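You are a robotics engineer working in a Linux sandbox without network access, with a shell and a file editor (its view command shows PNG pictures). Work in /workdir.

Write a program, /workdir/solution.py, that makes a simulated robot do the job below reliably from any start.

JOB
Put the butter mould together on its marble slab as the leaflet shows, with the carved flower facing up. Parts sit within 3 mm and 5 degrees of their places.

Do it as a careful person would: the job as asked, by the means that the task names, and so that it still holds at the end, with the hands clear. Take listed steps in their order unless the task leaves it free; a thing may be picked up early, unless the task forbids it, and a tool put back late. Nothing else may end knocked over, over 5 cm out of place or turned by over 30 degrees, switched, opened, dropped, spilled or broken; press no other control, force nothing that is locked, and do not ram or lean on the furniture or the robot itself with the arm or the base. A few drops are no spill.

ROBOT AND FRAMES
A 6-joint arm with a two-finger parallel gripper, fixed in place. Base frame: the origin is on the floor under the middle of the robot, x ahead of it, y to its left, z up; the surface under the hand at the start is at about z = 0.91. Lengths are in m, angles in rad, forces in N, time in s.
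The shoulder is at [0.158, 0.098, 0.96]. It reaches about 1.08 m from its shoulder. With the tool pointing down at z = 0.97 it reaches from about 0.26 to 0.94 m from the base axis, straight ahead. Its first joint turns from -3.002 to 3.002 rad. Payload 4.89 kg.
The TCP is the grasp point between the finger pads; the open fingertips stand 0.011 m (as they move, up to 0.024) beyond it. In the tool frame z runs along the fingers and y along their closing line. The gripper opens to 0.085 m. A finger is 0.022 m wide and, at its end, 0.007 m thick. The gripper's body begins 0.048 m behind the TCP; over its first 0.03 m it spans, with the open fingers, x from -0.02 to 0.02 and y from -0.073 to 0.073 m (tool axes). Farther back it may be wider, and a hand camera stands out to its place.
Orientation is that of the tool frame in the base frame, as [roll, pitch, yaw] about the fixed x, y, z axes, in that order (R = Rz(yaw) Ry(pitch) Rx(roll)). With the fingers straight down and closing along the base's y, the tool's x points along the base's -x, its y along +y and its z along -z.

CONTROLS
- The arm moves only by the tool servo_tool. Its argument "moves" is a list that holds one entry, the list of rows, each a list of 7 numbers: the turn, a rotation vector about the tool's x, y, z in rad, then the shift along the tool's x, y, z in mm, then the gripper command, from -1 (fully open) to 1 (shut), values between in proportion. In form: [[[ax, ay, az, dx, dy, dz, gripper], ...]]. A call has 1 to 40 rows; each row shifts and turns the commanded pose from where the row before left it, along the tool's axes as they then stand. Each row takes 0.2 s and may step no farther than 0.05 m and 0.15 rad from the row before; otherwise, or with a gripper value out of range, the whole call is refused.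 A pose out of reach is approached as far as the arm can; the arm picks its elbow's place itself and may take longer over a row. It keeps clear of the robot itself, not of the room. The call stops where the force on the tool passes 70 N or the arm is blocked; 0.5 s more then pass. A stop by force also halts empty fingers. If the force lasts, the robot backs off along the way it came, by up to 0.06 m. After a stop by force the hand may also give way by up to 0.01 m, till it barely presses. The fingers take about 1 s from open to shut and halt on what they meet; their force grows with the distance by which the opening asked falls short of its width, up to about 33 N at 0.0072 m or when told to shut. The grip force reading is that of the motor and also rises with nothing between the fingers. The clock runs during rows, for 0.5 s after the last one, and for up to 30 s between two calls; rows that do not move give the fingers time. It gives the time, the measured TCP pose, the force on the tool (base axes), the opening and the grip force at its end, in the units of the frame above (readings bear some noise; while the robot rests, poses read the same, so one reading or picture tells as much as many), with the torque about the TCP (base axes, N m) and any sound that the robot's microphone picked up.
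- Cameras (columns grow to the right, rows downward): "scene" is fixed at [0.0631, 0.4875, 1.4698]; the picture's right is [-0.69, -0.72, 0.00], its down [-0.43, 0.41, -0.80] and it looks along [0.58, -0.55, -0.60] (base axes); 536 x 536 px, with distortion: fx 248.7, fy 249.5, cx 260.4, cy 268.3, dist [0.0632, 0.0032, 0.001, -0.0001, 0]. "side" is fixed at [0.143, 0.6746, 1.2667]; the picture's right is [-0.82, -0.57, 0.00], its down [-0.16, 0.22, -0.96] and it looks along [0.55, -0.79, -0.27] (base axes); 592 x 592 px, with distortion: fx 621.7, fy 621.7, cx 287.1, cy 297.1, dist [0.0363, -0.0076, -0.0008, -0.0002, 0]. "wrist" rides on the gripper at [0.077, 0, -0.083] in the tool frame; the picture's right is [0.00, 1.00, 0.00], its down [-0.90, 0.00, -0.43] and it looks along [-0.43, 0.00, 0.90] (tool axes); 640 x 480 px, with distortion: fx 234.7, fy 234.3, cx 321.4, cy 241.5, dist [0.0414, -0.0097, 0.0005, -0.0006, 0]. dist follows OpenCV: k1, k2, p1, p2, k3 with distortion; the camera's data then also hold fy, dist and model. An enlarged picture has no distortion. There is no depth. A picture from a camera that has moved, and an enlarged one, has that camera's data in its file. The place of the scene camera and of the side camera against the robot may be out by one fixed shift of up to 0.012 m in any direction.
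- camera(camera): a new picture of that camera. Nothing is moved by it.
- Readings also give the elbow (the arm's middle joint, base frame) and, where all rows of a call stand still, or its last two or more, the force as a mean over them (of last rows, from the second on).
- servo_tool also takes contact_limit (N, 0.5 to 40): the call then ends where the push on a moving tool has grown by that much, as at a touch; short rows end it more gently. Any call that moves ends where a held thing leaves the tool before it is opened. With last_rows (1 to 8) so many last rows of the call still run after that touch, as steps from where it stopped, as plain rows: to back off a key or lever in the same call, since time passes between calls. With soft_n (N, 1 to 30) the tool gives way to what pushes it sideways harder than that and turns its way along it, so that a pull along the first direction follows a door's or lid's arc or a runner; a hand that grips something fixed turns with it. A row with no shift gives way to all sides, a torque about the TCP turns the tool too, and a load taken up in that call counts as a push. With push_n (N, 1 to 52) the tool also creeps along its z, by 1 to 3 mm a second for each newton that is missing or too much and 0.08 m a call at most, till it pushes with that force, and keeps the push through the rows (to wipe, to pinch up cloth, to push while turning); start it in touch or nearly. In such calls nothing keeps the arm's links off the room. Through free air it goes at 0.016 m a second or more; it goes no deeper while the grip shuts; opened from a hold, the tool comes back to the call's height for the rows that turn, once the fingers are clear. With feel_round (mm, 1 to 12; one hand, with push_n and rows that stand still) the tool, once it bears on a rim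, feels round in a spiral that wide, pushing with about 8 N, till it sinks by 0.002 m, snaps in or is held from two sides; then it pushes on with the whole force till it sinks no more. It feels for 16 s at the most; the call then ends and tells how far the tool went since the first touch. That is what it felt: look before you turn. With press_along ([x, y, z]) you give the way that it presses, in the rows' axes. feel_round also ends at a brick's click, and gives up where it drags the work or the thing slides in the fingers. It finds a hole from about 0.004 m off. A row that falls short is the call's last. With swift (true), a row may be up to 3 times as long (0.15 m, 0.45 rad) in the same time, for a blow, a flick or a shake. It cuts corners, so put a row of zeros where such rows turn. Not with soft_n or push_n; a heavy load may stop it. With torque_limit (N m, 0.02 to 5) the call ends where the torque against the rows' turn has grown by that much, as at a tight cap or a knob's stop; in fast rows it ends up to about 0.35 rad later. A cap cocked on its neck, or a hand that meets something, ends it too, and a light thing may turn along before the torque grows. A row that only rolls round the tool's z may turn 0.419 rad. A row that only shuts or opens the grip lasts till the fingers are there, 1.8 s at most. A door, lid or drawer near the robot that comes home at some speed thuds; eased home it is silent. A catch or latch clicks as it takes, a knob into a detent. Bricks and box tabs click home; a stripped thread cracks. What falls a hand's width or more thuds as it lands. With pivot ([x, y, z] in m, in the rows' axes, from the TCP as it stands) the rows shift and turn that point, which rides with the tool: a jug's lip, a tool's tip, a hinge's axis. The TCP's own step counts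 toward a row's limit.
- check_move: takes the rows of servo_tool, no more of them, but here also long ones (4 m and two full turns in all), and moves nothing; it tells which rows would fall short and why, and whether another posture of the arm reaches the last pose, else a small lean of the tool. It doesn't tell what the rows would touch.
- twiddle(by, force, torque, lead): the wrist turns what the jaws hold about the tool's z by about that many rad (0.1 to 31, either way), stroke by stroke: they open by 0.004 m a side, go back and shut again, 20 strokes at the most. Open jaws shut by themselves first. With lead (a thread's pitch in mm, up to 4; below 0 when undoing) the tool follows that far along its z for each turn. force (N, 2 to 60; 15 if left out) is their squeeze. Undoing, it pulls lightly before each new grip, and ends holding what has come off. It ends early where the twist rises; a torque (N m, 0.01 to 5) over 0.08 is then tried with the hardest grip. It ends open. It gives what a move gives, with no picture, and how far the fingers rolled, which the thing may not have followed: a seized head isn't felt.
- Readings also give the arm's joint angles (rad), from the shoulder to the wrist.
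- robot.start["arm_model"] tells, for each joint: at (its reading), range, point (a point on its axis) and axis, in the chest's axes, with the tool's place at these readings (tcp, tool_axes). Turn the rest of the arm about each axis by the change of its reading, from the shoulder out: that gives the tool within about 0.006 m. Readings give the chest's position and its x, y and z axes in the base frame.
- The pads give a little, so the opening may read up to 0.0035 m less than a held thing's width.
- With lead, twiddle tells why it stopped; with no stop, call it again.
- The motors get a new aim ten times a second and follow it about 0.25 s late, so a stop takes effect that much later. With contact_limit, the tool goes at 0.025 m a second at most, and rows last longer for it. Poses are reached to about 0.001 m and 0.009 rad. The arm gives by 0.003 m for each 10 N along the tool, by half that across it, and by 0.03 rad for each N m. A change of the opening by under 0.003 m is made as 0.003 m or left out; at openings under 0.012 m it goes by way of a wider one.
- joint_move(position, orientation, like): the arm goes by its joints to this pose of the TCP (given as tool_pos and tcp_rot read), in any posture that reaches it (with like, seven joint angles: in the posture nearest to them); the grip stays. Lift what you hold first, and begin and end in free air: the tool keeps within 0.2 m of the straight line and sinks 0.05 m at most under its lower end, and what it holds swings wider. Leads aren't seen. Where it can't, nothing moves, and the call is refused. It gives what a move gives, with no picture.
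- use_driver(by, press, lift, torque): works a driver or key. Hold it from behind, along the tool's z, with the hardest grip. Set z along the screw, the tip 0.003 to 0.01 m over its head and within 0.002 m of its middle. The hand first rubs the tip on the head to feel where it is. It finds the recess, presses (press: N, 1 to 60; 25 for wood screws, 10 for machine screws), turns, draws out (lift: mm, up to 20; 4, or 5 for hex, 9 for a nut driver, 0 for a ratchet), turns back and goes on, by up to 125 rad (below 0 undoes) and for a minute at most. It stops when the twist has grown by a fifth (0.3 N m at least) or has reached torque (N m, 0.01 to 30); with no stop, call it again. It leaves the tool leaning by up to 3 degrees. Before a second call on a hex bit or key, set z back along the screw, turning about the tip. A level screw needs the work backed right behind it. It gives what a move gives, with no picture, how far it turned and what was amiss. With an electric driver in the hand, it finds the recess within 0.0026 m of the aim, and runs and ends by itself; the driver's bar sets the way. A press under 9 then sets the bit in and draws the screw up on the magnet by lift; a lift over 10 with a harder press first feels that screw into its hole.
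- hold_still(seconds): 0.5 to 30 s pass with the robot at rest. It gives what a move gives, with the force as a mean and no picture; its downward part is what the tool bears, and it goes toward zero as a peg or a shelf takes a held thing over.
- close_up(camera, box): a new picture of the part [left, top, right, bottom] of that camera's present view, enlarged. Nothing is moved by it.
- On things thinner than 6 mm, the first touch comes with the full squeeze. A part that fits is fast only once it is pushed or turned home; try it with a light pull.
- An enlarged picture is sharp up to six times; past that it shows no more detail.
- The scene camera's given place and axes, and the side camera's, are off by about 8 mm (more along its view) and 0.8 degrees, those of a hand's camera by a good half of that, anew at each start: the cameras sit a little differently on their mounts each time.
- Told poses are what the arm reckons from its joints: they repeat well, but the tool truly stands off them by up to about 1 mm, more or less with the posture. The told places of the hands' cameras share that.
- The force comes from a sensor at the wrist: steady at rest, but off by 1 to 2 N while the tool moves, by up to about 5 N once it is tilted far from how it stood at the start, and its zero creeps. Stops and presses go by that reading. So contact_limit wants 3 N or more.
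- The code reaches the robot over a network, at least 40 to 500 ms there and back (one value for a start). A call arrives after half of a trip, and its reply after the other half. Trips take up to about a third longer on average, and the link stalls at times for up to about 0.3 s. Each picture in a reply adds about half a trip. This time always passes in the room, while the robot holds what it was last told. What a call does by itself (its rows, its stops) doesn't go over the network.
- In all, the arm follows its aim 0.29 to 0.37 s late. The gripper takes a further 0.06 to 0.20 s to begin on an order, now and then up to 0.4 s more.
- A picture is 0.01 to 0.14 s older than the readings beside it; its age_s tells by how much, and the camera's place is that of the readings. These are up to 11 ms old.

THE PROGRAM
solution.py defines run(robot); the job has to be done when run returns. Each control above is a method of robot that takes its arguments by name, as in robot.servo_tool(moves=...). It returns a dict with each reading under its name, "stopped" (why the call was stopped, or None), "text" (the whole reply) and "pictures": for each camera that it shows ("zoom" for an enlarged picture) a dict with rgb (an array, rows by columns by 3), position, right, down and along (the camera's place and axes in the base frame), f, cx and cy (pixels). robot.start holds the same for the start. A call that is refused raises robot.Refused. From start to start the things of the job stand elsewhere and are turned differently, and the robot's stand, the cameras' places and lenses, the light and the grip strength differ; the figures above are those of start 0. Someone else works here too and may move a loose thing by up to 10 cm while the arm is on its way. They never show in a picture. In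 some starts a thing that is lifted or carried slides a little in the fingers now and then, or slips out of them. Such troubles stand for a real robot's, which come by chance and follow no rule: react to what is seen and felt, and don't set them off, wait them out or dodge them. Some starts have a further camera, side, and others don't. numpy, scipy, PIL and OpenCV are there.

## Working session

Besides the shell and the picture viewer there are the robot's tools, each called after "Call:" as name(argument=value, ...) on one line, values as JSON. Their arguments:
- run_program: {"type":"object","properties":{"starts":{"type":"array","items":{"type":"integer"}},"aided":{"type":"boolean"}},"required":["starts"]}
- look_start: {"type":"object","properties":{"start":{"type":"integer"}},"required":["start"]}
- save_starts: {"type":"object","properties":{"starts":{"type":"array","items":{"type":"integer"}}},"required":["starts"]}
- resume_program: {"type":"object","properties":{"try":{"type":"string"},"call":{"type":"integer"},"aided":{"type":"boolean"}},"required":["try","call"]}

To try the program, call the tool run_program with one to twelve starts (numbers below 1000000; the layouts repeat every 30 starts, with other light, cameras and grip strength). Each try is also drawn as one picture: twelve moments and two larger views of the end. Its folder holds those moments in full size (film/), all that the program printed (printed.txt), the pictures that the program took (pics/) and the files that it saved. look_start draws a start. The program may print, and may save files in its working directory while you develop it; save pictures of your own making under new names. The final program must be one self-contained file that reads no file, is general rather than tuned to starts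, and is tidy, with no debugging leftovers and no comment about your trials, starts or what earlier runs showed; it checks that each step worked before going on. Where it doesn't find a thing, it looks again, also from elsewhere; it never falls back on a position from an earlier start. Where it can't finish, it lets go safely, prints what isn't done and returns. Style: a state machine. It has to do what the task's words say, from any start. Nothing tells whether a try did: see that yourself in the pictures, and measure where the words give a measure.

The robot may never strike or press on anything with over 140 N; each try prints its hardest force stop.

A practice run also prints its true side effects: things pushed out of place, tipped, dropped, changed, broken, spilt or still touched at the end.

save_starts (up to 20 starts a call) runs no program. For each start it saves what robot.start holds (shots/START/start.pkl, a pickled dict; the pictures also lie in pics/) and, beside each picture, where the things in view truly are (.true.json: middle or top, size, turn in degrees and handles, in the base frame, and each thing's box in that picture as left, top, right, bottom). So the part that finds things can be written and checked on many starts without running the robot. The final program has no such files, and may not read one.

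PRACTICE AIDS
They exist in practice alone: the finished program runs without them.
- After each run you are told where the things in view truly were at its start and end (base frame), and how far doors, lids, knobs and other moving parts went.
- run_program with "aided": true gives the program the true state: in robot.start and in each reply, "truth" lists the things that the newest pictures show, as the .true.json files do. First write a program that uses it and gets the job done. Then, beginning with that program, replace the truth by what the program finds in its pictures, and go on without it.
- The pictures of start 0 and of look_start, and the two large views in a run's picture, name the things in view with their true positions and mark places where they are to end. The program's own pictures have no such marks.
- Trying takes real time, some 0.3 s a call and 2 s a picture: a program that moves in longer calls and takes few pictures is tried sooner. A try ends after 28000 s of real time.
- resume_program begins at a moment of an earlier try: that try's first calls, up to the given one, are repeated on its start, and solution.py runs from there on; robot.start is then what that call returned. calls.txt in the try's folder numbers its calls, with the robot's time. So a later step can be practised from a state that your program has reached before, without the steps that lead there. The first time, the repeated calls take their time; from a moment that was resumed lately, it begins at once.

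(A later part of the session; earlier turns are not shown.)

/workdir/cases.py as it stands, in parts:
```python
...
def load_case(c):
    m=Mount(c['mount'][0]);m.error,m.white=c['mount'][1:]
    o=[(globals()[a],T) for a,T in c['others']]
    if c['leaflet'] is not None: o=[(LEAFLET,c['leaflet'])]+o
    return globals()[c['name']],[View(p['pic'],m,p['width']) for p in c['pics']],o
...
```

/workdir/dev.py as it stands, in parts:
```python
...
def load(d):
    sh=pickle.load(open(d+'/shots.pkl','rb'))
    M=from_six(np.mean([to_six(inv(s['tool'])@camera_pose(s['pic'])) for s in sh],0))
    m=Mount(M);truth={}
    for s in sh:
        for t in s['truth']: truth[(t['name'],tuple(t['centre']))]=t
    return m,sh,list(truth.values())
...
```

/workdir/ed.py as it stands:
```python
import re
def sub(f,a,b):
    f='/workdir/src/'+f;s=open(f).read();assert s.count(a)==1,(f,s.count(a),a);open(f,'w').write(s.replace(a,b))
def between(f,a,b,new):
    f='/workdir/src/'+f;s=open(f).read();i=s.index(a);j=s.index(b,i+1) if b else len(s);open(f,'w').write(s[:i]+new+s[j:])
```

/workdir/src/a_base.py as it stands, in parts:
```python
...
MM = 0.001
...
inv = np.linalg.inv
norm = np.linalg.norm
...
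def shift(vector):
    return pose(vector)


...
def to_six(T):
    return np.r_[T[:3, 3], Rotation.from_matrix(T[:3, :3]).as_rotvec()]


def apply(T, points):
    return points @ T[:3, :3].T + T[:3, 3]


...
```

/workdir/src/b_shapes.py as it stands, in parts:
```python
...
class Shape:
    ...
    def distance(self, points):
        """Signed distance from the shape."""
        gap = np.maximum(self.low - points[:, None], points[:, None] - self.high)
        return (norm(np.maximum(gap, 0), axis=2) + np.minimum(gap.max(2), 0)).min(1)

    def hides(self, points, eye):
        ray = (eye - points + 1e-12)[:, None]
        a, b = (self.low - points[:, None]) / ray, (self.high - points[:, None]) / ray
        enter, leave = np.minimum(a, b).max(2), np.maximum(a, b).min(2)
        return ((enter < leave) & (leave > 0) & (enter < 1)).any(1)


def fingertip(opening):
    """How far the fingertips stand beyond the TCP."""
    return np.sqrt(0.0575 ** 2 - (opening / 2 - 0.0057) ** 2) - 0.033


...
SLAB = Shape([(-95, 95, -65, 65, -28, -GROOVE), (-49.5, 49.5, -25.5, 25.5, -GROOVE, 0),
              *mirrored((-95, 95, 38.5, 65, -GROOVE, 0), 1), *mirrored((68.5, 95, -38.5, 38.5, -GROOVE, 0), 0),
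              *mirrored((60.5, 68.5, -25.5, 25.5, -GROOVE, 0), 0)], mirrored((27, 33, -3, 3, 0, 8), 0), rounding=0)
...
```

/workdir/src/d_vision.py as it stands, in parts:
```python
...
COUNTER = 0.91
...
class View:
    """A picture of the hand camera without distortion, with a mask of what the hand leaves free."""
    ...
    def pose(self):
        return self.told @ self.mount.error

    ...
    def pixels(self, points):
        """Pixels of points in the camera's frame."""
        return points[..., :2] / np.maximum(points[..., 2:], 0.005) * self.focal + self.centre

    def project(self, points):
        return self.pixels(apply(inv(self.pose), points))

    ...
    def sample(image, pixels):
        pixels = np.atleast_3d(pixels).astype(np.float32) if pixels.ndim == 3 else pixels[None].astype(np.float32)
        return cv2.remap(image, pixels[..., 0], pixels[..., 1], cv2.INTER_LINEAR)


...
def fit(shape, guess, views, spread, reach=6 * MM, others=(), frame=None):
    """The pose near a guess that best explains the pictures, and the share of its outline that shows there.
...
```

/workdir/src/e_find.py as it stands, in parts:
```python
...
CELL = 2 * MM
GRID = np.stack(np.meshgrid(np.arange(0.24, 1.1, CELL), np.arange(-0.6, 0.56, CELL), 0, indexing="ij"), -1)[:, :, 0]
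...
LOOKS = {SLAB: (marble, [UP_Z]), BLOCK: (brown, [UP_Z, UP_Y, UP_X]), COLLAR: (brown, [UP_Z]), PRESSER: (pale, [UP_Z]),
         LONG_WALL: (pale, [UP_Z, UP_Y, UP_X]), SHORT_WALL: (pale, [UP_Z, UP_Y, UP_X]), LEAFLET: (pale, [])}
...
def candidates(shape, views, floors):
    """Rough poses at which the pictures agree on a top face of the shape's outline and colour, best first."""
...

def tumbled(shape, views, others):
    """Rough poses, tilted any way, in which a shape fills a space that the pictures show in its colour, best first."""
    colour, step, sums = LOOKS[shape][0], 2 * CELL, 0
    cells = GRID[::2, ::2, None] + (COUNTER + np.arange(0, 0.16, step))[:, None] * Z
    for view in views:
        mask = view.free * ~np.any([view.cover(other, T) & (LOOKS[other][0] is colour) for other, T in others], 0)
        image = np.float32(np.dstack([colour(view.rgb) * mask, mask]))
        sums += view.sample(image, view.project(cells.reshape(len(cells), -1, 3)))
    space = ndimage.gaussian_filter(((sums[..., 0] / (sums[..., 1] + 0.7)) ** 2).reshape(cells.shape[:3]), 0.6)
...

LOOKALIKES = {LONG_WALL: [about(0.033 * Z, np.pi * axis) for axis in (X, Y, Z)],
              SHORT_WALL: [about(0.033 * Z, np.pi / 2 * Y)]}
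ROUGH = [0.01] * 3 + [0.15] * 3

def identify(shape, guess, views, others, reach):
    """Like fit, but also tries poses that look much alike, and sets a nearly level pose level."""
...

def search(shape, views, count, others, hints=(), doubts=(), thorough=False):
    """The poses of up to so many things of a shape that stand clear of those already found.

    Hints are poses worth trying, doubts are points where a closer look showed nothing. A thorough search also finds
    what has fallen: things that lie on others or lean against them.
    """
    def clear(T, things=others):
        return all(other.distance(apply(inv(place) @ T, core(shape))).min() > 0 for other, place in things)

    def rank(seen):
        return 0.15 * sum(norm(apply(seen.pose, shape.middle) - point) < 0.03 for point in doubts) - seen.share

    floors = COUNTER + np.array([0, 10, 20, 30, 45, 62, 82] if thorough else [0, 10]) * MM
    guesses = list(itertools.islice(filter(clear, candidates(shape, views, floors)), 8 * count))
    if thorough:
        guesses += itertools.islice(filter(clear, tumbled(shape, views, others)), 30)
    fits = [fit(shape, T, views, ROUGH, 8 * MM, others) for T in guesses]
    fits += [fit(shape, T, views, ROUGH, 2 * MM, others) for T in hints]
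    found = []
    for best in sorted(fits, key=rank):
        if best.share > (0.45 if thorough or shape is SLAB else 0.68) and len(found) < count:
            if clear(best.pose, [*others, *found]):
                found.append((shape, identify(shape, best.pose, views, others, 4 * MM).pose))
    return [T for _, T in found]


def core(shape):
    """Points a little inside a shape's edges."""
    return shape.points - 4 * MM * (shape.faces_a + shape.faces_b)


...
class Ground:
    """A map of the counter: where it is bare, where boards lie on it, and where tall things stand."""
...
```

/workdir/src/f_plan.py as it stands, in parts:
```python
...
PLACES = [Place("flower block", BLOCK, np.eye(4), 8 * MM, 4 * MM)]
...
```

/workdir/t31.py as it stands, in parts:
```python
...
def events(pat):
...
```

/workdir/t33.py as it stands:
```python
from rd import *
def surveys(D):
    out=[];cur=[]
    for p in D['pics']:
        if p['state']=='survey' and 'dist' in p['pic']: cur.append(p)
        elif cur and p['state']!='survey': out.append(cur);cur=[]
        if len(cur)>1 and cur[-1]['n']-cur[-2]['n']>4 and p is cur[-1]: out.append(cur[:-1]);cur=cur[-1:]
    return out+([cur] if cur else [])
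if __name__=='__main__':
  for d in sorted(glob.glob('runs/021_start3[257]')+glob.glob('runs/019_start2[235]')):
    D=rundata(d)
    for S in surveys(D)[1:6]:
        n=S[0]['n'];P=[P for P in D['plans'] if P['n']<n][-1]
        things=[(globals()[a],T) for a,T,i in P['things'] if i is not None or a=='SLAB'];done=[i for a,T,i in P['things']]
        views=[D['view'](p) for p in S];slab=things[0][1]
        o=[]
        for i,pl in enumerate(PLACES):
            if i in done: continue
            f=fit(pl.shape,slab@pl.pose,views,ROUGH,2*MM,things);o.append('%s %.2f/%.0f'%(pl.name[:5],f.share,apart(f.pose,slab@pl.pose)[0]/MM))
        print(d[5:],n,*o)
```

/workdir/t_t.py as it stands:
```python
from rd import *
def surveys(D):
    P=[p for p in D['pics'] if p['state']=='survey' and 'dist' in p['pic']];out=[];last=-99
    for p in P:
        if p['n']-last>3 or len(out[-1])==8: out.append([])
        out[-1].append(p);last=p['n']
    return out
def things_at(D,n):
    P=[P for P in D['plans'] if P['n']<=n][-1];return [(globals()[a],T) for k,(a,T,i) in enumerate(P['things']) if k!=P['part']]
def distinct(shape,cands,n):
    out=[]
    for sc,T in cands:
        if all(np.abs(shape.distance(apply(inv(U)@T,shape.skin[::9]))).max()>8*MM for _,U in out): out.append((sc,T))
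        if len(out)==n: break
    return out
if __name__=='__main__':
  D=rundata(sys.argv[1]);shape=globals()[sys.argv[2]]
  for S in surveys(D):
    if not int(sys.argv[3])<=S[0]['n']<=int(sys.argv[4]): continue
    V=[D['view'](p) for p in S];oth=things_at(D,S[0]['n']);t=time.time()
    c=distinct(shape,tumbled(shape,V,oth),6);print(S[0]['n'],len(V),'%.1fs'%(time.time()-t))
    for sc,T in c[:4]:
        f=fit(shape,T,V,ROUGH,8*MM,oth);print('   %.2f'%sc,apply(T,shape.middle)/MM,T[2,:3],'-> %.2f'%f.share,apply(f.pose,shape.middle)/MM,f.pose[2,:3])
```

View /workdir/v/a.png

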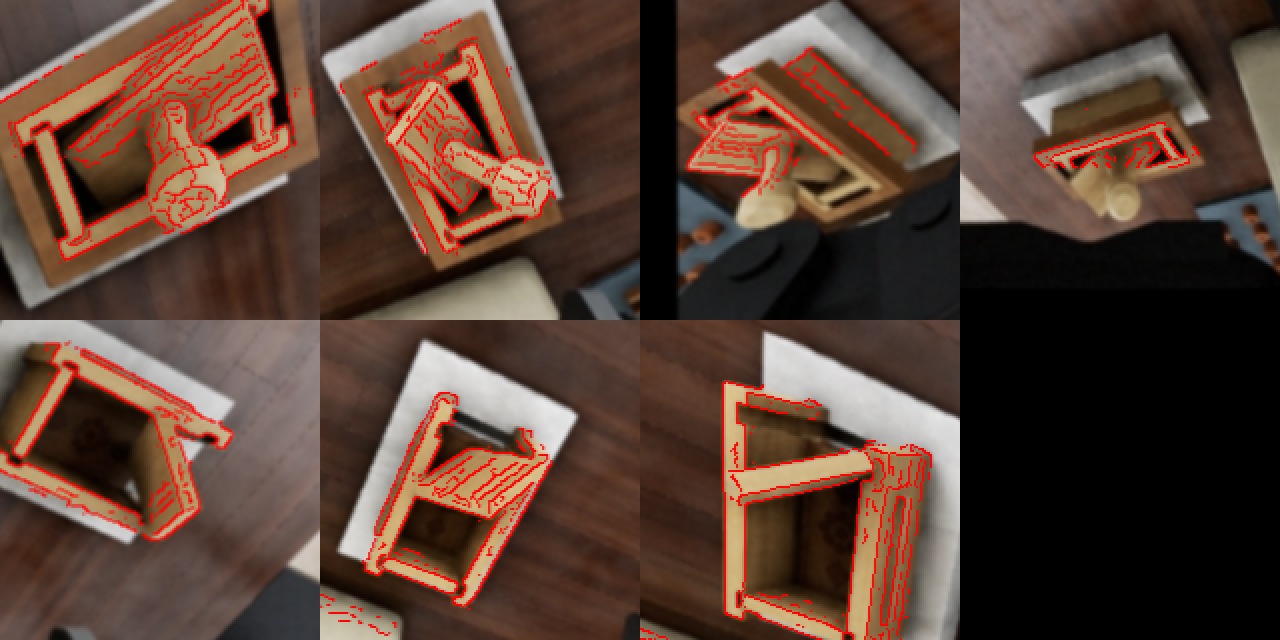

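```bash
cd /workdir && cat > new_t.py <<'E'
LO,HI,SUP,BASE,NS,EW=[float(x) for x in os.environ.get('P','30,60,1,0.35,12000,1').split(',')]
def entry(shape, eye, rays):
    a, b = (shape.low - eye) / rays[:, None], (shape.high - eye) / rays[:, None]
    enter, leave = np.minimum(a, b).max(2), np.maximum(a, b).min(2)
    return np.where(enter < leave, enter, np.inf).min(1)

class Sketch:
    BINS = 12

    def __init__(self, view, colour, others):
        self.view = view
        self.colour = colour(view.rgb)
        self.depth = np.where(view.free, 9.0, 0.0)
        self.own = view.free > 0
        for shape, T in others:
            cover = view.cover(shape, T)
            rows, columns = np.nonzero(cover)
            to_shape = inv(T) @ view.pose
            rays = np.c_[(np.c_[columns, rows] - view.centre) / view.focal, np.ones(len(rows))] @ to_shape[:3, :3].T
            self.depth[cover] = np.minimum(self.depth[cover], entry(shape, to_shape[:3, 3], rays))
            if LOOKS[shape][0] is colour: self.own &= ~cover
        known = np.zeros(view.free.shape, bool)
        for shape, T in others:
            P = apply(inv(view.pose) @ T, shape.points)
            at = self.index(P)
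            known.flat[at[P[:, 2] < self.depth.flat[at] + 3 * MM]] = True
        slopes = [cv2.Sobel(view.rgb[..., 1], -1, *order) for order in ((1, 0), (0, 1))]
        edges = (cv2.Canny(*map(np.int16, slopes), LO, HI, L2gradient=True) > 0) & (view.free > 0)
        edges &= (ndimage.maximum_filter(self.colour, 5) > 0.4)
        if SUP: edges &= ~ndimage.maximum_filter(known, 3)
        angles = np.arctan2(slopes[0], -slopes[1])
        self.distances = np.array([cv2.distanceTransform(np.uint8(~edges | (np.abs(np.sin(angles - k * np.pi / self.BINS)) > 0.3)), cv2.DIST_L2, 3).ravel() for k in range(self.BINS)])
        self.depth[[0, -1]] = self.depth[:, [0, -1]] = 0

    def index(self, P):
        u = np.clip(self.view.pixels(P) + 0.5, 0, np.array(self.depth.shape[::-1]) - 1).astype(np.int32)
        return u[..., 1] * self.depth.shape[1] + u[..., 0]

    def score(self, shape, pick, inside, Ts, reach):
        C = inv(self.view.pose) @ Ts
        R, t = C[:, :3, :3].transpose(0, 2, 1), C[:, None, :3, 3]
        P, along = shape.points[pick] @ R + t, shape.tangents[pick] @ R
        eye = -(R @ t.transpose(0, 2, 1))[..., 0]
        facing = np.any([eye @ f[pick].T > (f * shape.points)[pick].sum(1) for f in (shape.faces_a, shape.faces_b)], 0)
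        at = self.index(P)
        way = along[..., :2] * P[..., 2:] - P[..., :2] * along[..., 2:]
        bins = np.round(np.arctan2(way[..., 1], way[..., 0]) / np.pi * self.BINS).astype(int) % self.BINS
        miss = np.maximum(self.distances[bins, at] - 0.7, 0) * P[..., 2] / self.view.focal[0]
        seen = facing & (P[..., 2] < self.depth.flat[at] + 3 * MM)
        e = (seen * (1 / (1 + (miss / reach) ** 2) - BASE)).mean(1)
        P = inside @ R + t
        at = self.index(P)
        c = ((P[..., 2] < self.depth.flat[at]) * np.minimum(self.colour.flat[at] - 0.5, 0)).mean(1)
        return e + c

def tumbled2(shape, views, others):
    colour, step, sums = LOOKS[shape][0], 2 * CELL, 0
    sk = [Sketch(v, colour, others) for v in views]
    cells = GRID[::2, ::2, None] + (COUNTER + np.arange(0, 0.16, step))[:, None] * Z
    for view, s in zip(views, sk):
        image = np.float32(np.dstack([s.colour * s.own, s.own]))
        sums += view.sample(image, view.project(cells.reshape(len(cells), -1, 3)))
    space = ndimage.gaussian_filter(((sums[..., 0] / (sums[..., 1] + 0.7)) ** 2).reshape(cells.shape[:3]), 0.6)
    lattice = np.mgrid[-14:15, -14:15, -14:15].reshape(3, -1).T * 7 * MM
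    depth, random = shape.distance(lattice + shape.middle), np.random.default_rng(0)
    inside, around = (random.choice(lattice[mask], 120) for mask in (depth < -MM, np.abs(depth - 9 * MM) < 4 * MM))
    pick = np.linspace(0, len(shape.points) - 1, 60).astype(int)
    def bulk(places, turns):
        points = np.vstack([inside, around]) @ turns.inv().as_matrix() + places[:, None]
        values = ndimage.map_coordinates(space, np.moveaxis((points - cells[0, 0, 0]) / step, 2, 0), order=0)
        return values[:, :120].mean(1) - values[:, 120:].mean(1)
    def score(places, turns, size):
        Ts = np.tile(np.eye(4), (len(places), 1, 1))
        Ts[:, :3, :3], Ts[:, :3, 3] = turns.as_matrix(), places - turns.apply(shape.middle)
        return bulk(places, turns) + EW * sum(s.score(shape, pick, inside[:20] + shape.middle, Ts, size * 8 * MM) for s in sk)
    chances = np.maximum(space - ndimage.uniform_filter(space, 9), 1e-9).ravel().astype(float) ** 2
    n = int(NS)
    turns = Rotation.from_quat(random.normal(size=(n, 4)))
    places = random.choice(cells.reshape(-1, 3), n, p=chances / chances.sum()) - turns.apply(random.choice(inside, n))
    for count, size in zip(np.geomspace(2500, 100, 10), np.geomspace(1, 0.15, 10)):
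        scores = score(places, turns, size)
        kept = np.argsort(-scores)[:int(count)]
        places, turns, scores = places[kept], turns[kept], scores[kept]
        for _ in range(8):
            moved = places + random.normal(0, size * 6 * MM, places.shape) * (random.random(places.shape) < .6)
            turned = turns * Rotation.from_rotvec(random.normal(0, size * 0.25, places.shape) * (random.random(places.shape) < .6))
            trials = score(moved, turned, size)
            better = (trials > scores)[:, None]
            places, scores = np.where(better, moved, places), np.maximum(trials, scores)
            turns = Rotation.from_quat(np.where(better, turned.as_quat(), turns.as_quat()))
    found = []
    for k in np.argsort(-scores):
        T = pose(places[k], turns[k].as_matrix()) @ shift(-shape.middle)
        if all(shape.distance(apply(inv(other) @ T, shape.skin[::9])).max() > 5 * MM for other in found):
            found.append(T)
            yield T
E
cat > t38.py <<'E'
from cases import *
exec(open('new_t.py').read())
C=pickle.load(open('cases.pkl','rb'))
MID={28:[566,-239,1019],29:[566,-239,1019],30:[566,-239,1019],37:[380,348,930],38:[380,348,930],39:[380,348,930]}
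for k in [int(a) for a in sys.argv[2:]]:
    c=C[k];shape,views,others=load_case(c);t=time.time()
    clear=lambda T:all(o.distance(apply(inv(p)@T,core(shape))).min()>0 for o,p in others)
    G=list(itertools.islice(filter(clear,globals()[sys.argv[1]](shape,views,others)),15));t=time.time()-t
    F=[fit(shape,T,views,ROUGH,r*MM,others) for T in G for r in (8,3)]
    true=np.array(MID[k])*MM if k in MID else apply(c['truth'],shape.middle) if c['truth'] is not None else np.zeros(3)
    err=lambda f:norm(apply(f.pose,shape.middle)-true)/MM
    print(k,c['name'][:6],'%.0fs'%t,len(G),'| by share',*['%.2f/%.0f@%.0f'%(f.share,f.evidence,err(f)) for f in sorted(F,key=lambda f:-f.share)[:2]],'| by ev',*['%.2f/%.0f@%.0f'%(f.share,f.evidence,err(f)) for f in sorted(F,key=lambda f:-f.evidence)[:2]],'| nearest',*['%.2f/%.0f@%.0f #%d'%(f.share,f.evidence,err(f),i) for i,f in sorted(enumerate(F),key=lambda f:err(f[1]))[:1]],flush=True)
E
export OMP_NUM_THREADS=1 OPENBLAS_NUM_THREADS=1; K="1 4 13 22 25 26 27 28 29 30 31 33 35 37 38 39"; python3 t38.py tumbled $K > /tmp/o1 & python3 t38.py tumbled2 $K > /tmp/o2; wait; cat /tmp/o1; echo; cat /tmp/o2
```

```text
1 SHORT_ 2s 15 | by share 0.87/172@0 0.87/174@0 | by ev 0.87/174@0 0.87/174@0 | nearest 0.87/172@0 #29
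4 LONG_W 2s 15 | by share 0.76/227@5 0.76/226@5 | by ev 0.76/227@5 0.76/226@5 | nearest 0.43/0@4 #11
13 SHORT_ 2s 15 | by share 0.35/-32@198 0.35/-20@323 | by ev 0.35/-20@323 0.30/-32@331 | nearest 0.30/-46@195 #14
22 SHORT_ 2s 15 | by share 0.88/178@1 0.88/177@1 | by ev 0.87/218@2 0.87/217@2 | nearest 0.88/178@1 #14
25 COLLAR 2s 15 | by share 0.93/637@1 0.93/635@1 | by ev 0.93/637@1 0.93/636@1 | nearest 0.93/634@1 #16
26 SHORT_ 2s 15 | by share 0.39/-21@606 0.37/-17@601 | by ev 0.36/-14@586 0.37/-17@601 | nearest 0.32/-26@580 #22
27 SHORT_ 2s 15 | by share 0.81/142@1 0.70/106@2 | by ev 0.81/142@1 0.70/106@2 | nearest 0.81/142@1 #16
28 PRESSE 2s 15 | by share 0.38/-27@549 0.37/-13@544 | by ev 0.37/-13@544 0.36/-20@544 | nearest 0.24/-75@538 #20
29 PRESSE 2s 15 | by share 0.38/-18@582 0.37/-44@582 | by ev 0.38/-18@582 0.35/-19@581 | nearest 0.30/-57@575 #17
30 PRESSE 2s 15 | by share 0.49/9@544 0.48/24@545 | by ev 0.48/24@545 0.47/20@544 | nearest 0.35/-29@539 #13
31 LONG_W 2s 15 | by share 0.50/-16@12 0.49/-11@11 | by ev 0.49/-11@11 0.50/-16@12 | nearest 0.44/-32@10 #13
33 SHORT_ 2s 15 | by share 0.41/-11@547 0.39/-14@547 | by ev 0.41/-11@547 0.39/-14@547 | nearest 0.28/-50@507 #27
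35 PRESSE 2s 15 | by share 0.90/220@0 0.90/233@0 | by ev 0.90/236@0 0.89/235@0 | nearest 0.90/233@0 #27
37 PRESSE 2s 15 | by share 0.41/-19@506 0.40/-19@506 | by ev 0.41/-19@506 0.40/-19@506 | nearest 0.31/-69@491 #26
38 PRESSE 2s 15 | by share 0.42/-2@504 0.41/-14@511 | by ev 0.42/-2@504 0.39/-5@493 | nearest 0.39/-8@489 #17
39 PRESSE 2s 15 | by share 0.47/6@502 0.46/7@507 | by ev 0.46/7@507 0.47/6@502 | nearest 0.35/-34@497 #2

1 SHORT_ 7s 15 | by share 0.89/175@1 0.89/180@1 | by ev 0.87/182@1 0.87/180@0 | nearest 0.87/179@0 #18
4 LONG_W 8s 15 | by share 0.95/478@0 0.95/479@0 | by ev 0.95/479@0 0.95/479@0 | nearest 0.95/478@0 #8
13 SHORT_ 8s 15 | by share 0.58/7@512 0.57/6@513 | by ev 0.45/14@276 0.54/7@512 | nearest 0.35/7@268 #11
22 SHORT_ 8s 15 | by share 0.90/222@2 0.89/220@2 | by ev 0.90/222@2 0.89/220@2 | nearest 0.88/184@1 #6
25 COLLAR 8s 6 | by share 0.93/636@1 0.93/634@1 | by ev 0.93/636@1 0.93/634@1 | nearest 0.93/636@1 #0
26 SHORT_ 8s 15 | by share 0.85/105@1 0.84/104@1 | by ev 0.85/105@1 0.84/104@1 | nearest 0.85/105@1 #1
27 SHORT_ 7s 15 | by share 0.53/10@275 0.52/8@265 | by ev 0.53/10@275 0.51/10@274 | nearest 0.42/4@249 #24
28 PRESSE 8s 2 | by share 0.76/220@1 0.75/215@1 | by ev 0.76/220@1 0.75/215@1 | nearest 0.75/215@1 #2
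29 PRESSE 8s 11 | by share 0.59/11@293 0.58/8@296 | by ev 0.54/25@650 0.53/25@650 | nearest 0.32/-2@235 #7
30 PRESSE 8s 2 | by share 0.76/173@1 0.75/170@1 | by ev 0.76/173@1 0.75/170@1 | nearest 0.75/170@1 #2
31 LONG_W 8s 15 | by share 0.93/432@0 0.92/432@0 | by ev 0.92/435@0 0.92/433@0 | nearest 0.92/435@0 #7
33 SHORT_ 8s 15 | by share 0.50/3@560 0.49/2@560 | by ev 0.46/8@539 0.45/4@539 | nearest 0.31/-3@449 #5
35 PRESSE 8s 15 | by share 0.90/237@0 0.90/235@0 | by ev 0.90/237@0 0.90/236@0 | nearest 0.90/233@0 #5
37 PRESSE 8s 15 | by share 0.94/217@1 0.94/217@1 | by ev 0.94/217@1 0.94/217@1 | nearest 0.94/217@1 #10
38 PRESSE 8s 15 | by share 0.93/147@1 0.93/133@1 | by ev 0.93/147@1 0.93/146@1 | nearest 0.92/145@1 #13
39 PRESSE 7s 15 | by share 0.93/177@1 0.93/178@1 | by ev 0.93/178@1 0.93/177@1 | nearest 0.93/177@1 #1
```

```bash
cd /workdir && python3 - <<'E'
s=open('new_t.py').read()
s=s.replace("'30,60,1,0.35,12000,1'","'30,60,1,0.35,12000,1,0.6,6'").replace("LO,HI,SUP,BASE,NS,EW=","LO,HI,SUP,BASE,NS,EW,OWN,NICHE=")
s=s.replace("np.dstack([s.colour * s.own, s.own])","np.dstack([s.colour * np.maximum(s.own, OWN * view.free), view.free])")
s=s.replace("    lattice = np.mgrid","""    chances = np.maximum(space - ndimage.uniform_filter(space, 9), 1e-9).astype(float) ** 2
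    for other, T in others:
        near = (space > 0.02) & (norm(cells[:, :, :1, :2] - apply(T, other.middle)[:2], axis=3) < norm(other.size) / 2)
        near[near] = other.distance(apply(inv(T), cells[near])) < -MM
        space[near], chances[near] = -1, 0
    chances[ROOM[::2, ::2] < 0] = 0
    chances = chances.ravel()
    lattice = np.mgrid""")
s=s.replace("    chances = np.maximum(space - ndimage.uniform_filter(space, 9), 1e-9).ravel().astype(float) ** 2\n","")
s=s.replace("values[:, 120:].mean(1)","np.maximum(values[:, 120:], 0).mean(1)")
s=s.replace("        kept = np.argsort(-scores)[:int(count)]\n","""        crowds, kept = collections.Counter(), []
        for k in np.argsort(-scores):
            spot = tuple(places[k, :2] // 0.1)
            crowds[spot] += 1
            if crowds[spot] < count / NICHE and len(kept) < count: kept.append(k)
""")
open('new_t.py','w').write(s)
s=open('t38.py').read()
s=s.replace("t=time.time()\n","t=time.time();ROOM=c['room']\n",1)
s=s[:s.index("    print(k,")]+"    f=max(F,key=lambda f:f.evidence);print('%d:%.0f%s'%(k,f.evidence,'' if err(f)<8 else '@%.0f!'%err(f)),end=' ',flush=True)\nprint()\n"
open('t38.py','w').write(s)
E
export OMP_NUM_THREADS=1 OPENBLAS_NUM_THREADS=1; K="4 13 24 26 27 28 29 30 31 33 34 37"; for p in 30,60,1,0.35,12000,1,0.6,6 30,60,1,0.35,12000,1,1,4; do (echo $p $(P=$p python3 t38.py tumbled2 $K) ) & done; wait;  for p in 20,40,1,0.35,12000,1,0.6,6 30,60,0,0.35,12000,1,0.6,6; do (echo $p $(P=$p python3 t38.py tumbled2 $K) ) & done; wait
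```

```text
30,60,1,0.35,12000,1,0.6,6 4:479 13:132 24:111 26:107 27:10@253! 28:219 29:11@249! 30:169 31:434 33:-2@475! 34:0@474! 37:217
30,60,1,0.35,12000,1,1,4 4:479 13:13@440! 24:111 26:107 27:10@281! 28:220 29:183 30:172 31:435 33:38@29! 34:1@122! 37:217
20,40,1,0.35,12000,1,0.6,6 4:479 13:133 24:113 26:106 27:11@291! 28:219 29:183 30:170 31:435 33:-2@458! 34:10@314! 37:217
30,60,0,0.35,12000,1,0.6,6 4:479 13:159 24:111 26:106 27:168 28:217 29:183 30:172 31:435 33:41@21! 34:69@30! 37:217
```

```bash
cd /workdir && export OMP_NUM_THREADS=1 OPENBLAS_NUM_THREADS=1; K="7 13 15 16 24 26 27 28 29 33 34 40"; for p in 20,40,0,0.35,12000,1,0.6,6 30,60,0,0.45,12000,1,0.6,6; do (echo $p $(P=$p python3 t38.py tumbled2 $K) ) & done; wait;  for p in 30,60,0,0.35,24000,1,1,6 30,60,0,0.35,12000,2,0.6,6; do (echo $p $(P=$p python3 t38.py tumbled2 $K) ) & done; wait
```

```text
30,60,0,0.45,12000,1,0.6,6 7:0@1406! 13:12@442! 15:6@463! 16:6@339! 24:111 26:106 27:124 28:217 29:18@283! 33:5@467! 34:1@506! 40:2@463!
20,40,0,0.35,12000,1,0.6,6 7:3@1408! 13:159 15:4@549! 16:9@548! 24:111 26:106 27:166 28:216 29:14@283! 33:48@18! 34:109 40:149
30,60,0,0.35,12000,2,0.6,6 7:3@1389! 13:8@523! 15:21@550! 16:27@576! 24:111 26:108 27:166 28:220 29:13@280! 33:41@27! 34:60@15! 40:3@470!
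30,60,0,0.35,24000,1,1,6 7:2@1388! 13:55@426! 15:30@399! 16:5@341! 24:112 26:105 27:34@561! 28:219 29:183 33:44@22! 34:102 40:243
```

```bash
cd /workdir && export OMP_NUM_THREADS=1 OPENBLAS_NUM_THREADS=1; sed -i 's/cv2.Sobel(view.rgb\[..., 1\]/cv2.Sobel(view.rgb[..., 0]/' new_t.py; (echo old $(python3 t38.py tumbled 7 8 9 23 36 3 18)) & (echo new $(P=20,40,0,0.3,16000,1,0.8,6 python3 t38.py tumbled2 7 8 9 23 36 3 18)); wait; K="13 15 16 24 26 27 28 29 33 34 40"; for p in 22,44,0,0.3,16000,1,0.8,6 22,44,0,0.3,16000,0.5,0.6,6; do (echo $p $(P=$p python3 t38.py tumbled2 $K) ) & done; wait
```

```text
old 7:637@1179! 8:598@1180! 9:781@1179! 23:875 36:195 3:275 18:266
new 7:3@1313! 8:30@1310! 9:1@1335! 23:877 36:194 3:275 18:264
22,44,0,0.3,16000,0.5,0.6,6 13:159 15:29@394! 16:29@454! 24:111 26:106 27:170 28:219 29:181 33:51@20! 34:74@12! 40:248
22,44,0,0.3,16000,1,0.8,6 13:130 15:27@550! 16:11@170! 24:111 26:106 27:166 28:218 29:183 33:48@18! 34:73@13! 40:245
```

```bash
cd /workdir && cat > t39.py <<'E'
from cases import *
exec(open('new_t.py').read())
C=pickle.load(open('cases.pkl','rb'));c=C[7];shape,views,others=load_case(c)
T=max((fit(shape,T,views,ROUGH,8*MM,others) for T in itertools.islice(tumbled(shape,views,others),15)),key=lambda f:f.evidence).pose
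p=apply(T,shape.middle);print(p,T[2,:3],c['room'][Ground.cells(apply(T,shape.skin[::60]))].round(3),[round(o.distance(apply(inv(U)@T,shape.skin)).min(),3) for o,U in others])
pick=np.linspace(0,len(shape.points)-1,60).astype(int)
print([Sketch(v,brown,others).score(shape,pick,core(shape)[::60],T[None],.002).round(2) for v in views])
E
P=22,44,0,0.3,16000,0.5,0.6,6 python3 t39.py
```

```text
[ 0.66 -0.24  0.94] [0.   0.54 0.84] [0.12 0.01 0.04 0.07 0.09 0.02 0.11 0.11 0.15 0.09 0.09 0.15 0.08 0.04 0.13 0.13 0.14] [np.float64(0.237), np.float64(-0.001), np.float64(0.042), np.float64(0.377), np.float64(0.026), np.float64(0.09), np.float64(0.056), np.float64(0.04)]
[array([0.11]), array([0.27]), array([0.22]), array([-0.05]), array([0.16]), array([0.04]), array([0.03]), array([-0.07])]
```

```bash
cd /workdir && python3 - <<'E'
s=open('new_t.py').read()
s=s.replace("        e = (seen * (1 / (1 + (miss / reach) ** 2) - BASE)).mean(1)\n","        e = (seen * (1 / (1 + (miss / reach) ** 2))).mean(1)\n")
s=s.replace("        return e + c\n","        return np.array([e + c, seen.mean(1)])\n")
s=s.replace("        return bulk(places, turns) + EW * sum(s.score(shape, pick, inside[:20] + shape.middle, Ts, size * 8 * MM) for s in sk)","        hit, seen = sum(s.score(shape, pick, inside[:20] + shape.middle, Ts, size * 8 * MM) for s in sk)\n        return bulk(places, turns) + EW * hit / (seen + BASE)")
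open('new_t.py','w').write(s)
E
export OMP_NUM_THREADS=1 OPENBLAS_NUM_THREADS=1; K="7 8 13 15 26 27 28 29 33 34 40"; for p in 22,44,0,0.7,16000,2,0.6,6 22,44,0,0.7,16000,4,0.6,6; do (echo $p $(P=$p python3 t38.py tumbled2 $K) ) & done; wait;  for p in 30,60,0,1.5,16000,3,0.6,6 30,60,0,0.4,16000,2,0.8,6; do (echo $p $(P=$p python3 t38.py tumbled2 $K) ) & done; wait
```

```text
22,44,0,0.7,16000,4,0.6,6 7:257@1182! 8:600@1180! 13:159 15:27@550! 26:106 27:170 28:220 29:185 33:60@14! 34:142 40:261
22,44,0,0.7,16000,2,0.6,6 7:88@1187! 8:597@1180! 13:160 15:25@397! 26:106 27:166 28:220 29:182 33:49@18! 34:67@17! 40:244
30,60,0,0.4,16000,2,0.8,6 7:636@1179! 8:598@1180! 13:160 15:32@416! 26:107 27:171 28:220 29:184 33:42@18! 34:66@30! 40:244
30,60,0,1.5,16000,3,0.6,6 7:636@1179! 8:599@1180! 13:160 15:26@399! 26:105 27:169 28:218 29:183 33:46@21! 34:140 40:246
```

```bash
cd /workdir && python3 - <<'E'
from ed import *
between('b_shapes.py','    def hides(self, points, eye):','''

def fingertip''','''    def entry(self, starts, rays):
        """After how many of their lengths some rays run into the shape."""
        a, b = ((corners - starts[:, None]) / (rays[:, None] + 1e-12) for corners in (self.low, self.high))
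        enter, leave = np.minimum(a, b).max(2), np.maximum(a, b).min(2)
        return np.where((enter < leave) & (leave > 0), enter, np.inf).min(1)

    def hides(self, points, eye):
        return self.entry(points, eye - points) < 1
''')
between('e_find.py','def tumbled(','''

LOOKALIKES''','''class Sketch:
    """The edges round a colour in one view, sorted by direction, for trying many poses of a shape at once."""

    WAYS = 12

    def __init__(self, view, colour, others):
        self.view, self.colour = view, colour(view.rgb)
        self.depth = np.pad(9.0 * view.free[1:-1, 1:-1], 1)  # how far each pixel sees past the other things
        self.fresh = self.colour * view.free  # the colour, fainter where other things account for it
        for shape, T in others:
            cover, camera = view.cover(shape, T), inv(T) @ view.pose
            rays = np.c_[(np.argwhere(cover)[:, ::-1] - view.centre) / view.focal, np.ones(cover.sum())]
            self.depth[cover] = np.minimum(self.depth[cover], shape.entry(camera[None, :3, 3], rays @ camera[:3, :3].T))
            if LOOKS[shape][0] is colour:
                self.fresh[cover] = 0.6 * (self.colour * view.free)[cover]
        right, down = (np.int16(cv2.Sobel(view.rgb[..., 0], -1, *order)) for order in ((1, 0), (0, 1)))
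        edges = (cv2.Canny(right, down, 30, 60, L2gradient=True) * view.free > 0) & (ndimage.maximum_filter(self.colour, 5) > 0.4)
        slants = [np.abs(np.sin(np.arctan2(right, -down) - k * np.pi / self.WAYS)) for k in range(self.WAYS)]
        self.distances = np.array([cv2.distanceTransform(np.uint8(~edges | (slant > 0.3)), cv2.DIST_L2, 3).ravel()
                                   for slant in slants])

    def index(self, points):
        height, width = self.depth.shape
        pixels = np.clip(self.view.pixels(points) + 0.5, 0, [width - 1, height - 1]).astype(np.int32)
        return pixels[..., 1] * width + pixels[..., 0]

    def match(self, shape, poses, inside, reach):
        """For each pose: how well the shape's edges and colour are met, and how much of it is in sight."""
        pick = np.linspace(0, len(shape.points) - 1, 60).astype(int)
        to_camera = inv(self.view.pose) @ poses
        axes, places = to_camera[:, :3, :3].transpose(0, 2, 1), to_camera[:, None, :3, 3]
        points, along, body = shape.points[pick] @ axes + places, shape.tangents[pick] @ axes, inside @ axes + places
        seen = np.any([(faces[pick] @ axes * points).sum(2) < 0 for faces in (shape.faces_a, shape.faces_b)], 0)
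        on_edge, on_body = self.index(points), self.index(body)
        seen &= points[..., 2] < self.depth.flat[on_edge] + 3 * MM
        way = along[..., :2] * points[..., 2:] - points[..., :2] * along[..., 2:]
        way = np.round(np.arctan2(way[..., 1], way[..., 0]) / np.pi * self.WAYS).astype(int) % self.WAYS
        miss = np.maximum(self.distances[way, on_edge] - 0.7, 0) * points[..., 2] / self.view.focal[0]
        wrong = (body[..., 2] < self.depth.flat[on_body]) * np.maximum(0.5 - self.colour.flat[on_body], 0)
        return np.array([(seen / (1 + (miss / reach) ** 2)).mean(1) - wrong.mean(1), seen.mean(1)])


def coloured_space(sketches, cells, others):
    """For each cell: how well the views agree on the colour there; -1 inside other things."""
    sums = sum(View.sample(np.float32(np.dstack([sketch.fresh, sketch.view.free])),
                           sketch.view.project(cells.reshape(len(cells), -1, 3))) for sketch in sketches)
    space = ndimage.gaussian_filter(((sums[..., 0] / (sums[..., 1] + 0.7)) ** 2).reshape(cells.shape[:3]), 0.6)
    for shape, T in others:
        near = (space > 0.02) & (norm((cells[:, :, :1] - apply(T, shape.middle)) * (1 - Z), axis=3) < norm(shape.size) / 2)
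        space[near] = np.where(shape.distance(apply(inv(T), cells[near])) < -MM, -1, space[near])
    return space


def fittest(poses, scores, count):
    """Indices of the best poses, with no more than a sixth of them from one patch of the counter."""
    crowds, kept = collections.Counter(), []
    for index in np.argsort(-scores):
        patch = tuple(poses[index, :2, 3] // 0.1)
        crowds[patch] += 1
        if crowds[patch] < count / 6 and len(kept) < count:
            kept.append(index)
    return kept


def tumbled(shape, views, others):
    """Rough poses, tilted any way, that fit the colour and the edges in the pictures, best first: a random search."""
    random, step = np.random.default_rng(0), 2 * CELL
    cells = GRID[::2, ::2, None] + (COUNTER + np.arange(0, 0.16, step))[:, None] * Z
    sketches = [Sketch(view, LOOKS[shape][0], others) for view in views]
    space = coloured_space(sketches, cells, others)
    lattice = np.mgrid[-14:15, -14:15, -14:15].reshape(3, -1).T * 7 * MM
    depth = shape.distance(lattice + shape.middle)
    inside, around = (random.choice(lattice[mask], 120) for mask in (depth < -MM, np.abs(depth - 9 * MM) < 4 * MM))

    def score(poses, reach):
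        points = np.vstack([inside, around]) @ poses[:, :3, :3].transpose(0, 2, 1) + poses[:, None, :3, 3]
        values = ndimage.map_coordinates(space, np.moveaxis((points - cells[0, 0, 0]) / step, 2, 0), order=0)
        met, seen = sum(sketch.match(shape, poses @ shift(-shape.middle), inside[:20] + shape.middle, reach)
                        for sketch in sketches)
        return values[:, :120].mean(1) - np.maximum(values[:, 120:], 0).mean(1) + 3 * met / (seen + 1)

    def stack(places, turns):
        poses = np.tile(np.eye(4), (len(places), 1, 1))
        poses[:, :3, :3], poses[:, :3, 3] = turns.as_matrix(), places
        return poses

    chances = np.maximum(space - ndimage.uniform_filter(np.maximum(space, 0), 9), 1e-9).ravel().astype(float) ** 2
    turns = Rotation.from_quat(random.normal(size=(16000, 4)))
    places = random.choice(cells.reshape(-1, 3), len(turns), p=chances / chances.sum())
    poses = stack(places - turns.apply(random.choice(inside, len(turns))), turns)
    for count, size in zip(np.geomspace(2500, 100, 10), np.geomspace(1, 0.15, 10)):
        scores = score(poses, size * 8 * MM)
        kept = fittest(poses, scores, count)
        poses, scores = poses[kept], scores[kept]
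        for _ in range(8):
            steps = random.normal(0, size, (2, len(poses), 3)) * (random.random((2, len(poses), 3)) < 0.6)
            moved = poses @ stack(6 * MM * steps[0], Rotation.from_rotvec(0.25 * steps[1]))
            trials = score(moved, size * 8 * MM)
            poses[trials > scores], scores = moved[trials > scores], np.maximum(trials, scores)
    found = []
    for T in poses[np.argsort(-scores)] @ shift(-shape.middle):
        if all(shape.distance(apply(inv(other) @ T, shape.skin[::9])).max() > 5 * MM for other in found):
            found.append(T)
            yield T
''')
between('e_find.py','''    def rank(seen):''','''

def core(''','''    def rank(seen):
        return -seen.evidence * 0.5 ** sum(norm(apply(seen.pose, shape.middle) - point) < 0.03 for point in doubts)

    floors = COUNTER + np.array([0, 10, 20, 30, 45, 62, 82] if thorough else [0, 10]) * MM
    guesses = list(itertools.islice(filter(clear, candidates(shape, views, floors)), 8 * count))
    fits = [fit(shape, T, views, ROUGH, 8 * MM, others) for T in guesses]
    if thorough:
        hints = [*hints, *itertools.islice(filter(clear, tumbled(shape, views, others)), 20)]
    fits += [fit(shape, T, views, ROUGH, reach * MM, others) for T in hints for reach in (2, 6)]
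    found = []
    for best in sorted(fits, key=rank):
        if best.share > (0.45 if thorough or shape is SLAB else 0.68) and best.evidence > 35 and len(found) < count:
            if clear(best.pose, [*others, *found]):
                found.append((shape, identify(shape, best.pose, views, others, 4 * MM).pose))
    return [T for _, T in found]
''')
E
cat > t40.py <<'E'
from cases import *
C=pickle.load(open('cases.pkl','rb'))
MID={28:[566,-239,1019],29:[566,-239,1019],30:[566,-239,1019],37:[380,348,930],38:[380,348,930],39:[380,348,930],15:[536,-324,959],16:[536,-324,959],17:[536,-324,959],7:[660,-240,940],8:[660,-240,940],9:[660,-240,940]}
for k in range(int(sys.argv[1]),len(C),2):
    c=C[k];shape,views,others=load_case(c);t=time.time()
    slab=next(T for s,T in others if s is SLAB)
    hints=[slab@p.pose for p in PLACES if p.shape is shape]
    F=search(shape,views,1,others);mode='q'
    if not F: F=search(shape,views,1,others,hints,(),True);mode='T'
    true=np.array(MID[k])*MM if k in MID else apply(c['truth'],shape.middle)
    if F:
        f=fit(shape,F[0],views,ROUGH,2*MM,others);e=norm(apply(f.pose,shape.middle)-true)/MM
        print('%d%s:%.0f%s'%(k,mode,f.evidence,'' if e<8 else '@%.0f!'%e),end=' ',flush=True)
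    else: print('%d:none'%k,end=' ')
print('%.0fs'%(time.time()-t))
E
export OMP_NUM_THREADS=1 OPENBLAS_NUM_THREADS=1; (echo $(python3 t40.py 0)) & (echo $(python3 t40.py 1)); wait
```

```text
1q:175 3q:272 5q:76 7T:636 9T:781 11q:405 13q:160 15:none 17T:55 19q:167 21q:241 23q:876 25T:635 27T:164 29T:179 31T:431 33T:67@18! 35T:234 37T:216 39T:178 15s
0q:144 2T:311 4q:478 6q:184 8T:597 10q:398 12q:312 14q:115 16:none 18q:263 20T:328 22q:196 24T:110 26T:105 28T:216 30T:171 32T:821 34T:141 36T:194 38T:146 40T:245 31s
```

```bash
cd /workdir && cat > t41.py <<'E'
from cases import *
from t33 import surveys
C=pickle.load(open('cases.pkl','rb'))
for k in(15,16,17):
    shape,views,others=load_case(C[k]);slab=next(T for s,T in others if s is SLAB)
    for p in PLACES[3:5]:
      for sp in(ROUGH,[MM]*3+[.01]*3):
        f=fit(shape,slab@p.pose,views,sp,2*MM,others)
        print(k,'%.2f %.0f'%(f.share,f.evidence),(to_six(inv(slab@p.pose)@f.pose)*[1e3,1e3,1e3,57,57,57]).round(1),min(o.distance(apply(inv(U)@f.pose,core(shape))).min() for o,U in others).round(4))
E
python3 t41.py
```

```text
15 0.64 32 [-0.4  1.  -0.5  0.7  0.2  0.7] -0.0045
15 0.67 41 [ 0.  -0.1 -0.1  0.  -0.   0. ] -0.0041
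15 0.79 52 [-1.8 -5.3 -0.2 -4.8  0.2 -0. ] -0.0023
15 0.73 50 [-0.1  0.2 -0.1 -0.   0.   0. ] 0.0009
16 0.78 51 [ 0.1  0.3 -1.3  0.4 -0.1  0.6] -0.0045
16 0.76 40 [-0.1 -0.  -0.2  0.  -0.   0. ] -0.0041
16 0.77 50 [ 0.7 -2.5 -0.7 -2.   0.9  0.4] -0.0007
16 0.70 40 [ 0.1  0.  -0.2 -0.   0.1  0. ] 0.0008
17 0.77 48 [ 1.5  0.7 -0.4  0.6 -0.5  0.1] -0.0046
17 0.71 46 [ 0.  -0.  -0.1  0.   0.   0. ] -0.004
17 0.75 55 [-0.6 -1.3  0.3 -1.7 -0.2  0.3] 0.0002
17 0.73 54 [-0.2  0.3  0.1 -0.1 -0.  -0. ] 0.0011
```

```bash
cd /workdir && python3 - <<'E'
from ed import *
between('e_find.py','''def search(''','''

def core(''','''def search(shape, views, count, others, hints=(), doubts=(), thorough=False):
    """Fits for up to so many things of a shape that stand clear of those already found.

    Hints are poses worth trying, doubts are points where a closer look showed nothing. A thorough search also finds
    what has fallen: things that lie on others or lean against them.
    """
    def clear(T, things=others):
        return all(other.distance(apply(inv(place) @ T, core(shape))).min() > 0 for other, place in things)

    def rank(seen):
        return -seen.evidence * 0.5 ** sum(norm(apply(seen.pose, shape.middle) - point) < 0.03 for point in doubts)

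    floors = COUNTER + np.array([0, 10, 20, 30, 45, 62, 82] if thorough else [0, 10]) * MM
    guesses = itertools.islice(filter(clear, candidates(shape, views, floors)), 8 * count)
    fits = [fit(shape, T, views, ROUGH, 8 * MM, others) for T in guesses]
    fits += [fit(shape, T, views, FINE, 2 * MM, others) for T in hints]
    if thorough:
        guesses = itertools.islice(filter(clear, tumbled(shape, views, others)), 20)
        fits += [fit(shape, T, views, ROUGH, reach, others) for T in guesses for reach in (2 * MM, 6 * MM)]
    found = []
    for best in sorted(fits, key=rank):
        if best.share > (0.45 if thorough or shape is SLAB else 0.68) and best.evidence > 30 and len(found) < count:
            if clear(best.pose, [*others, *((shape, seen.pose) for seen in found)]):
                found.append(identify(shape, best.pose, views, others, 4 * MM))
    return found
''')
sub('e_find.py','ROUGH = [0.01] * 3 + [0.15] * 3','ROUGH, FINE = [0.01] * 3 + [0.15] * 3, [MM] * 3 + [0.01] * 3')
E
cat > t42.py <<'E'
from t31 import *
out=collections.defaultdict(list)
for d,n,shape,T,others,views in itertools.chain(events('runs/019_start*'),events('runs/02[1-9]_start*')):
    a=fit(shape,T,views,ROUGH,2*MM,others);out[LABEL[shape]].append((round(a.evidence),round(a.share,2),d[:3]+'/'+d[9:],n))
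for k,v in out.items(): print(k,len(v),*['%d/%.2f(%s#%d)'%x for x in sorted(v)[:7]],'minshare',sorted(float(x[1]) for x in v)[:6])
E
python3 t42.py
```

```text
carved flower block 25 160/0.70(021/30#30) 190/0.84(021/32#30) 198/0.84(022/48#30) 199/0.82(019/22#30) 204/0.84(022/47#30) 233/0.97(021/34#30) 236/0.92(022/44#30) minshare [0.7, 0.82, 0.84, 0.84, 0.84, 0.92]
long mould wall 61 203/0.96(021/37#117) 204/0.82(021/30#86) 220/0.82(019/22#83) 220/0.89(021/33#95) 228/0.82(021/32#57) 234/0.83(021/30#60) 236/0.91(022/47#145) minshare [0.77, 0.78, 0.8, 0.82, 0.82, 0.82]
short mould wall 60 37/0.72(021/32#324) 38/0.70(021/32#346) 82/0.67(021/32#130) 83/0.65(019/20#136) 84/0.68(021/30#253) 88/0.68(019/21#142) 92/0.62(021/30#112) minshare [0.62, 0.63, 0.65, 0.67, 0.68, 0.68]
mould collar 52 185/0.85(022/44#352) 204/0.97(022/44#332) 210/0.91(022/44#390) 213/0.97(022/44#722) 222/0.93(022/44#471) 223/0.97(022/44#623) 227/0.96(022/44#513) minshare [0.85, 0.85, 0.85, 0.85, 0.87, 0.87]
butter presser 23 226/0.88(022/48#284) 244/0.81(022/48#304) 251/0.84(021/34#230) 256/0.85(021/29#219) 259/0.85(019/24#223) 259/0.85(022/48#247) 259/0.85(022/58#262) minshare [0.81, 0.84, 0.85, 0.85, 0.85, 0.85]
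```

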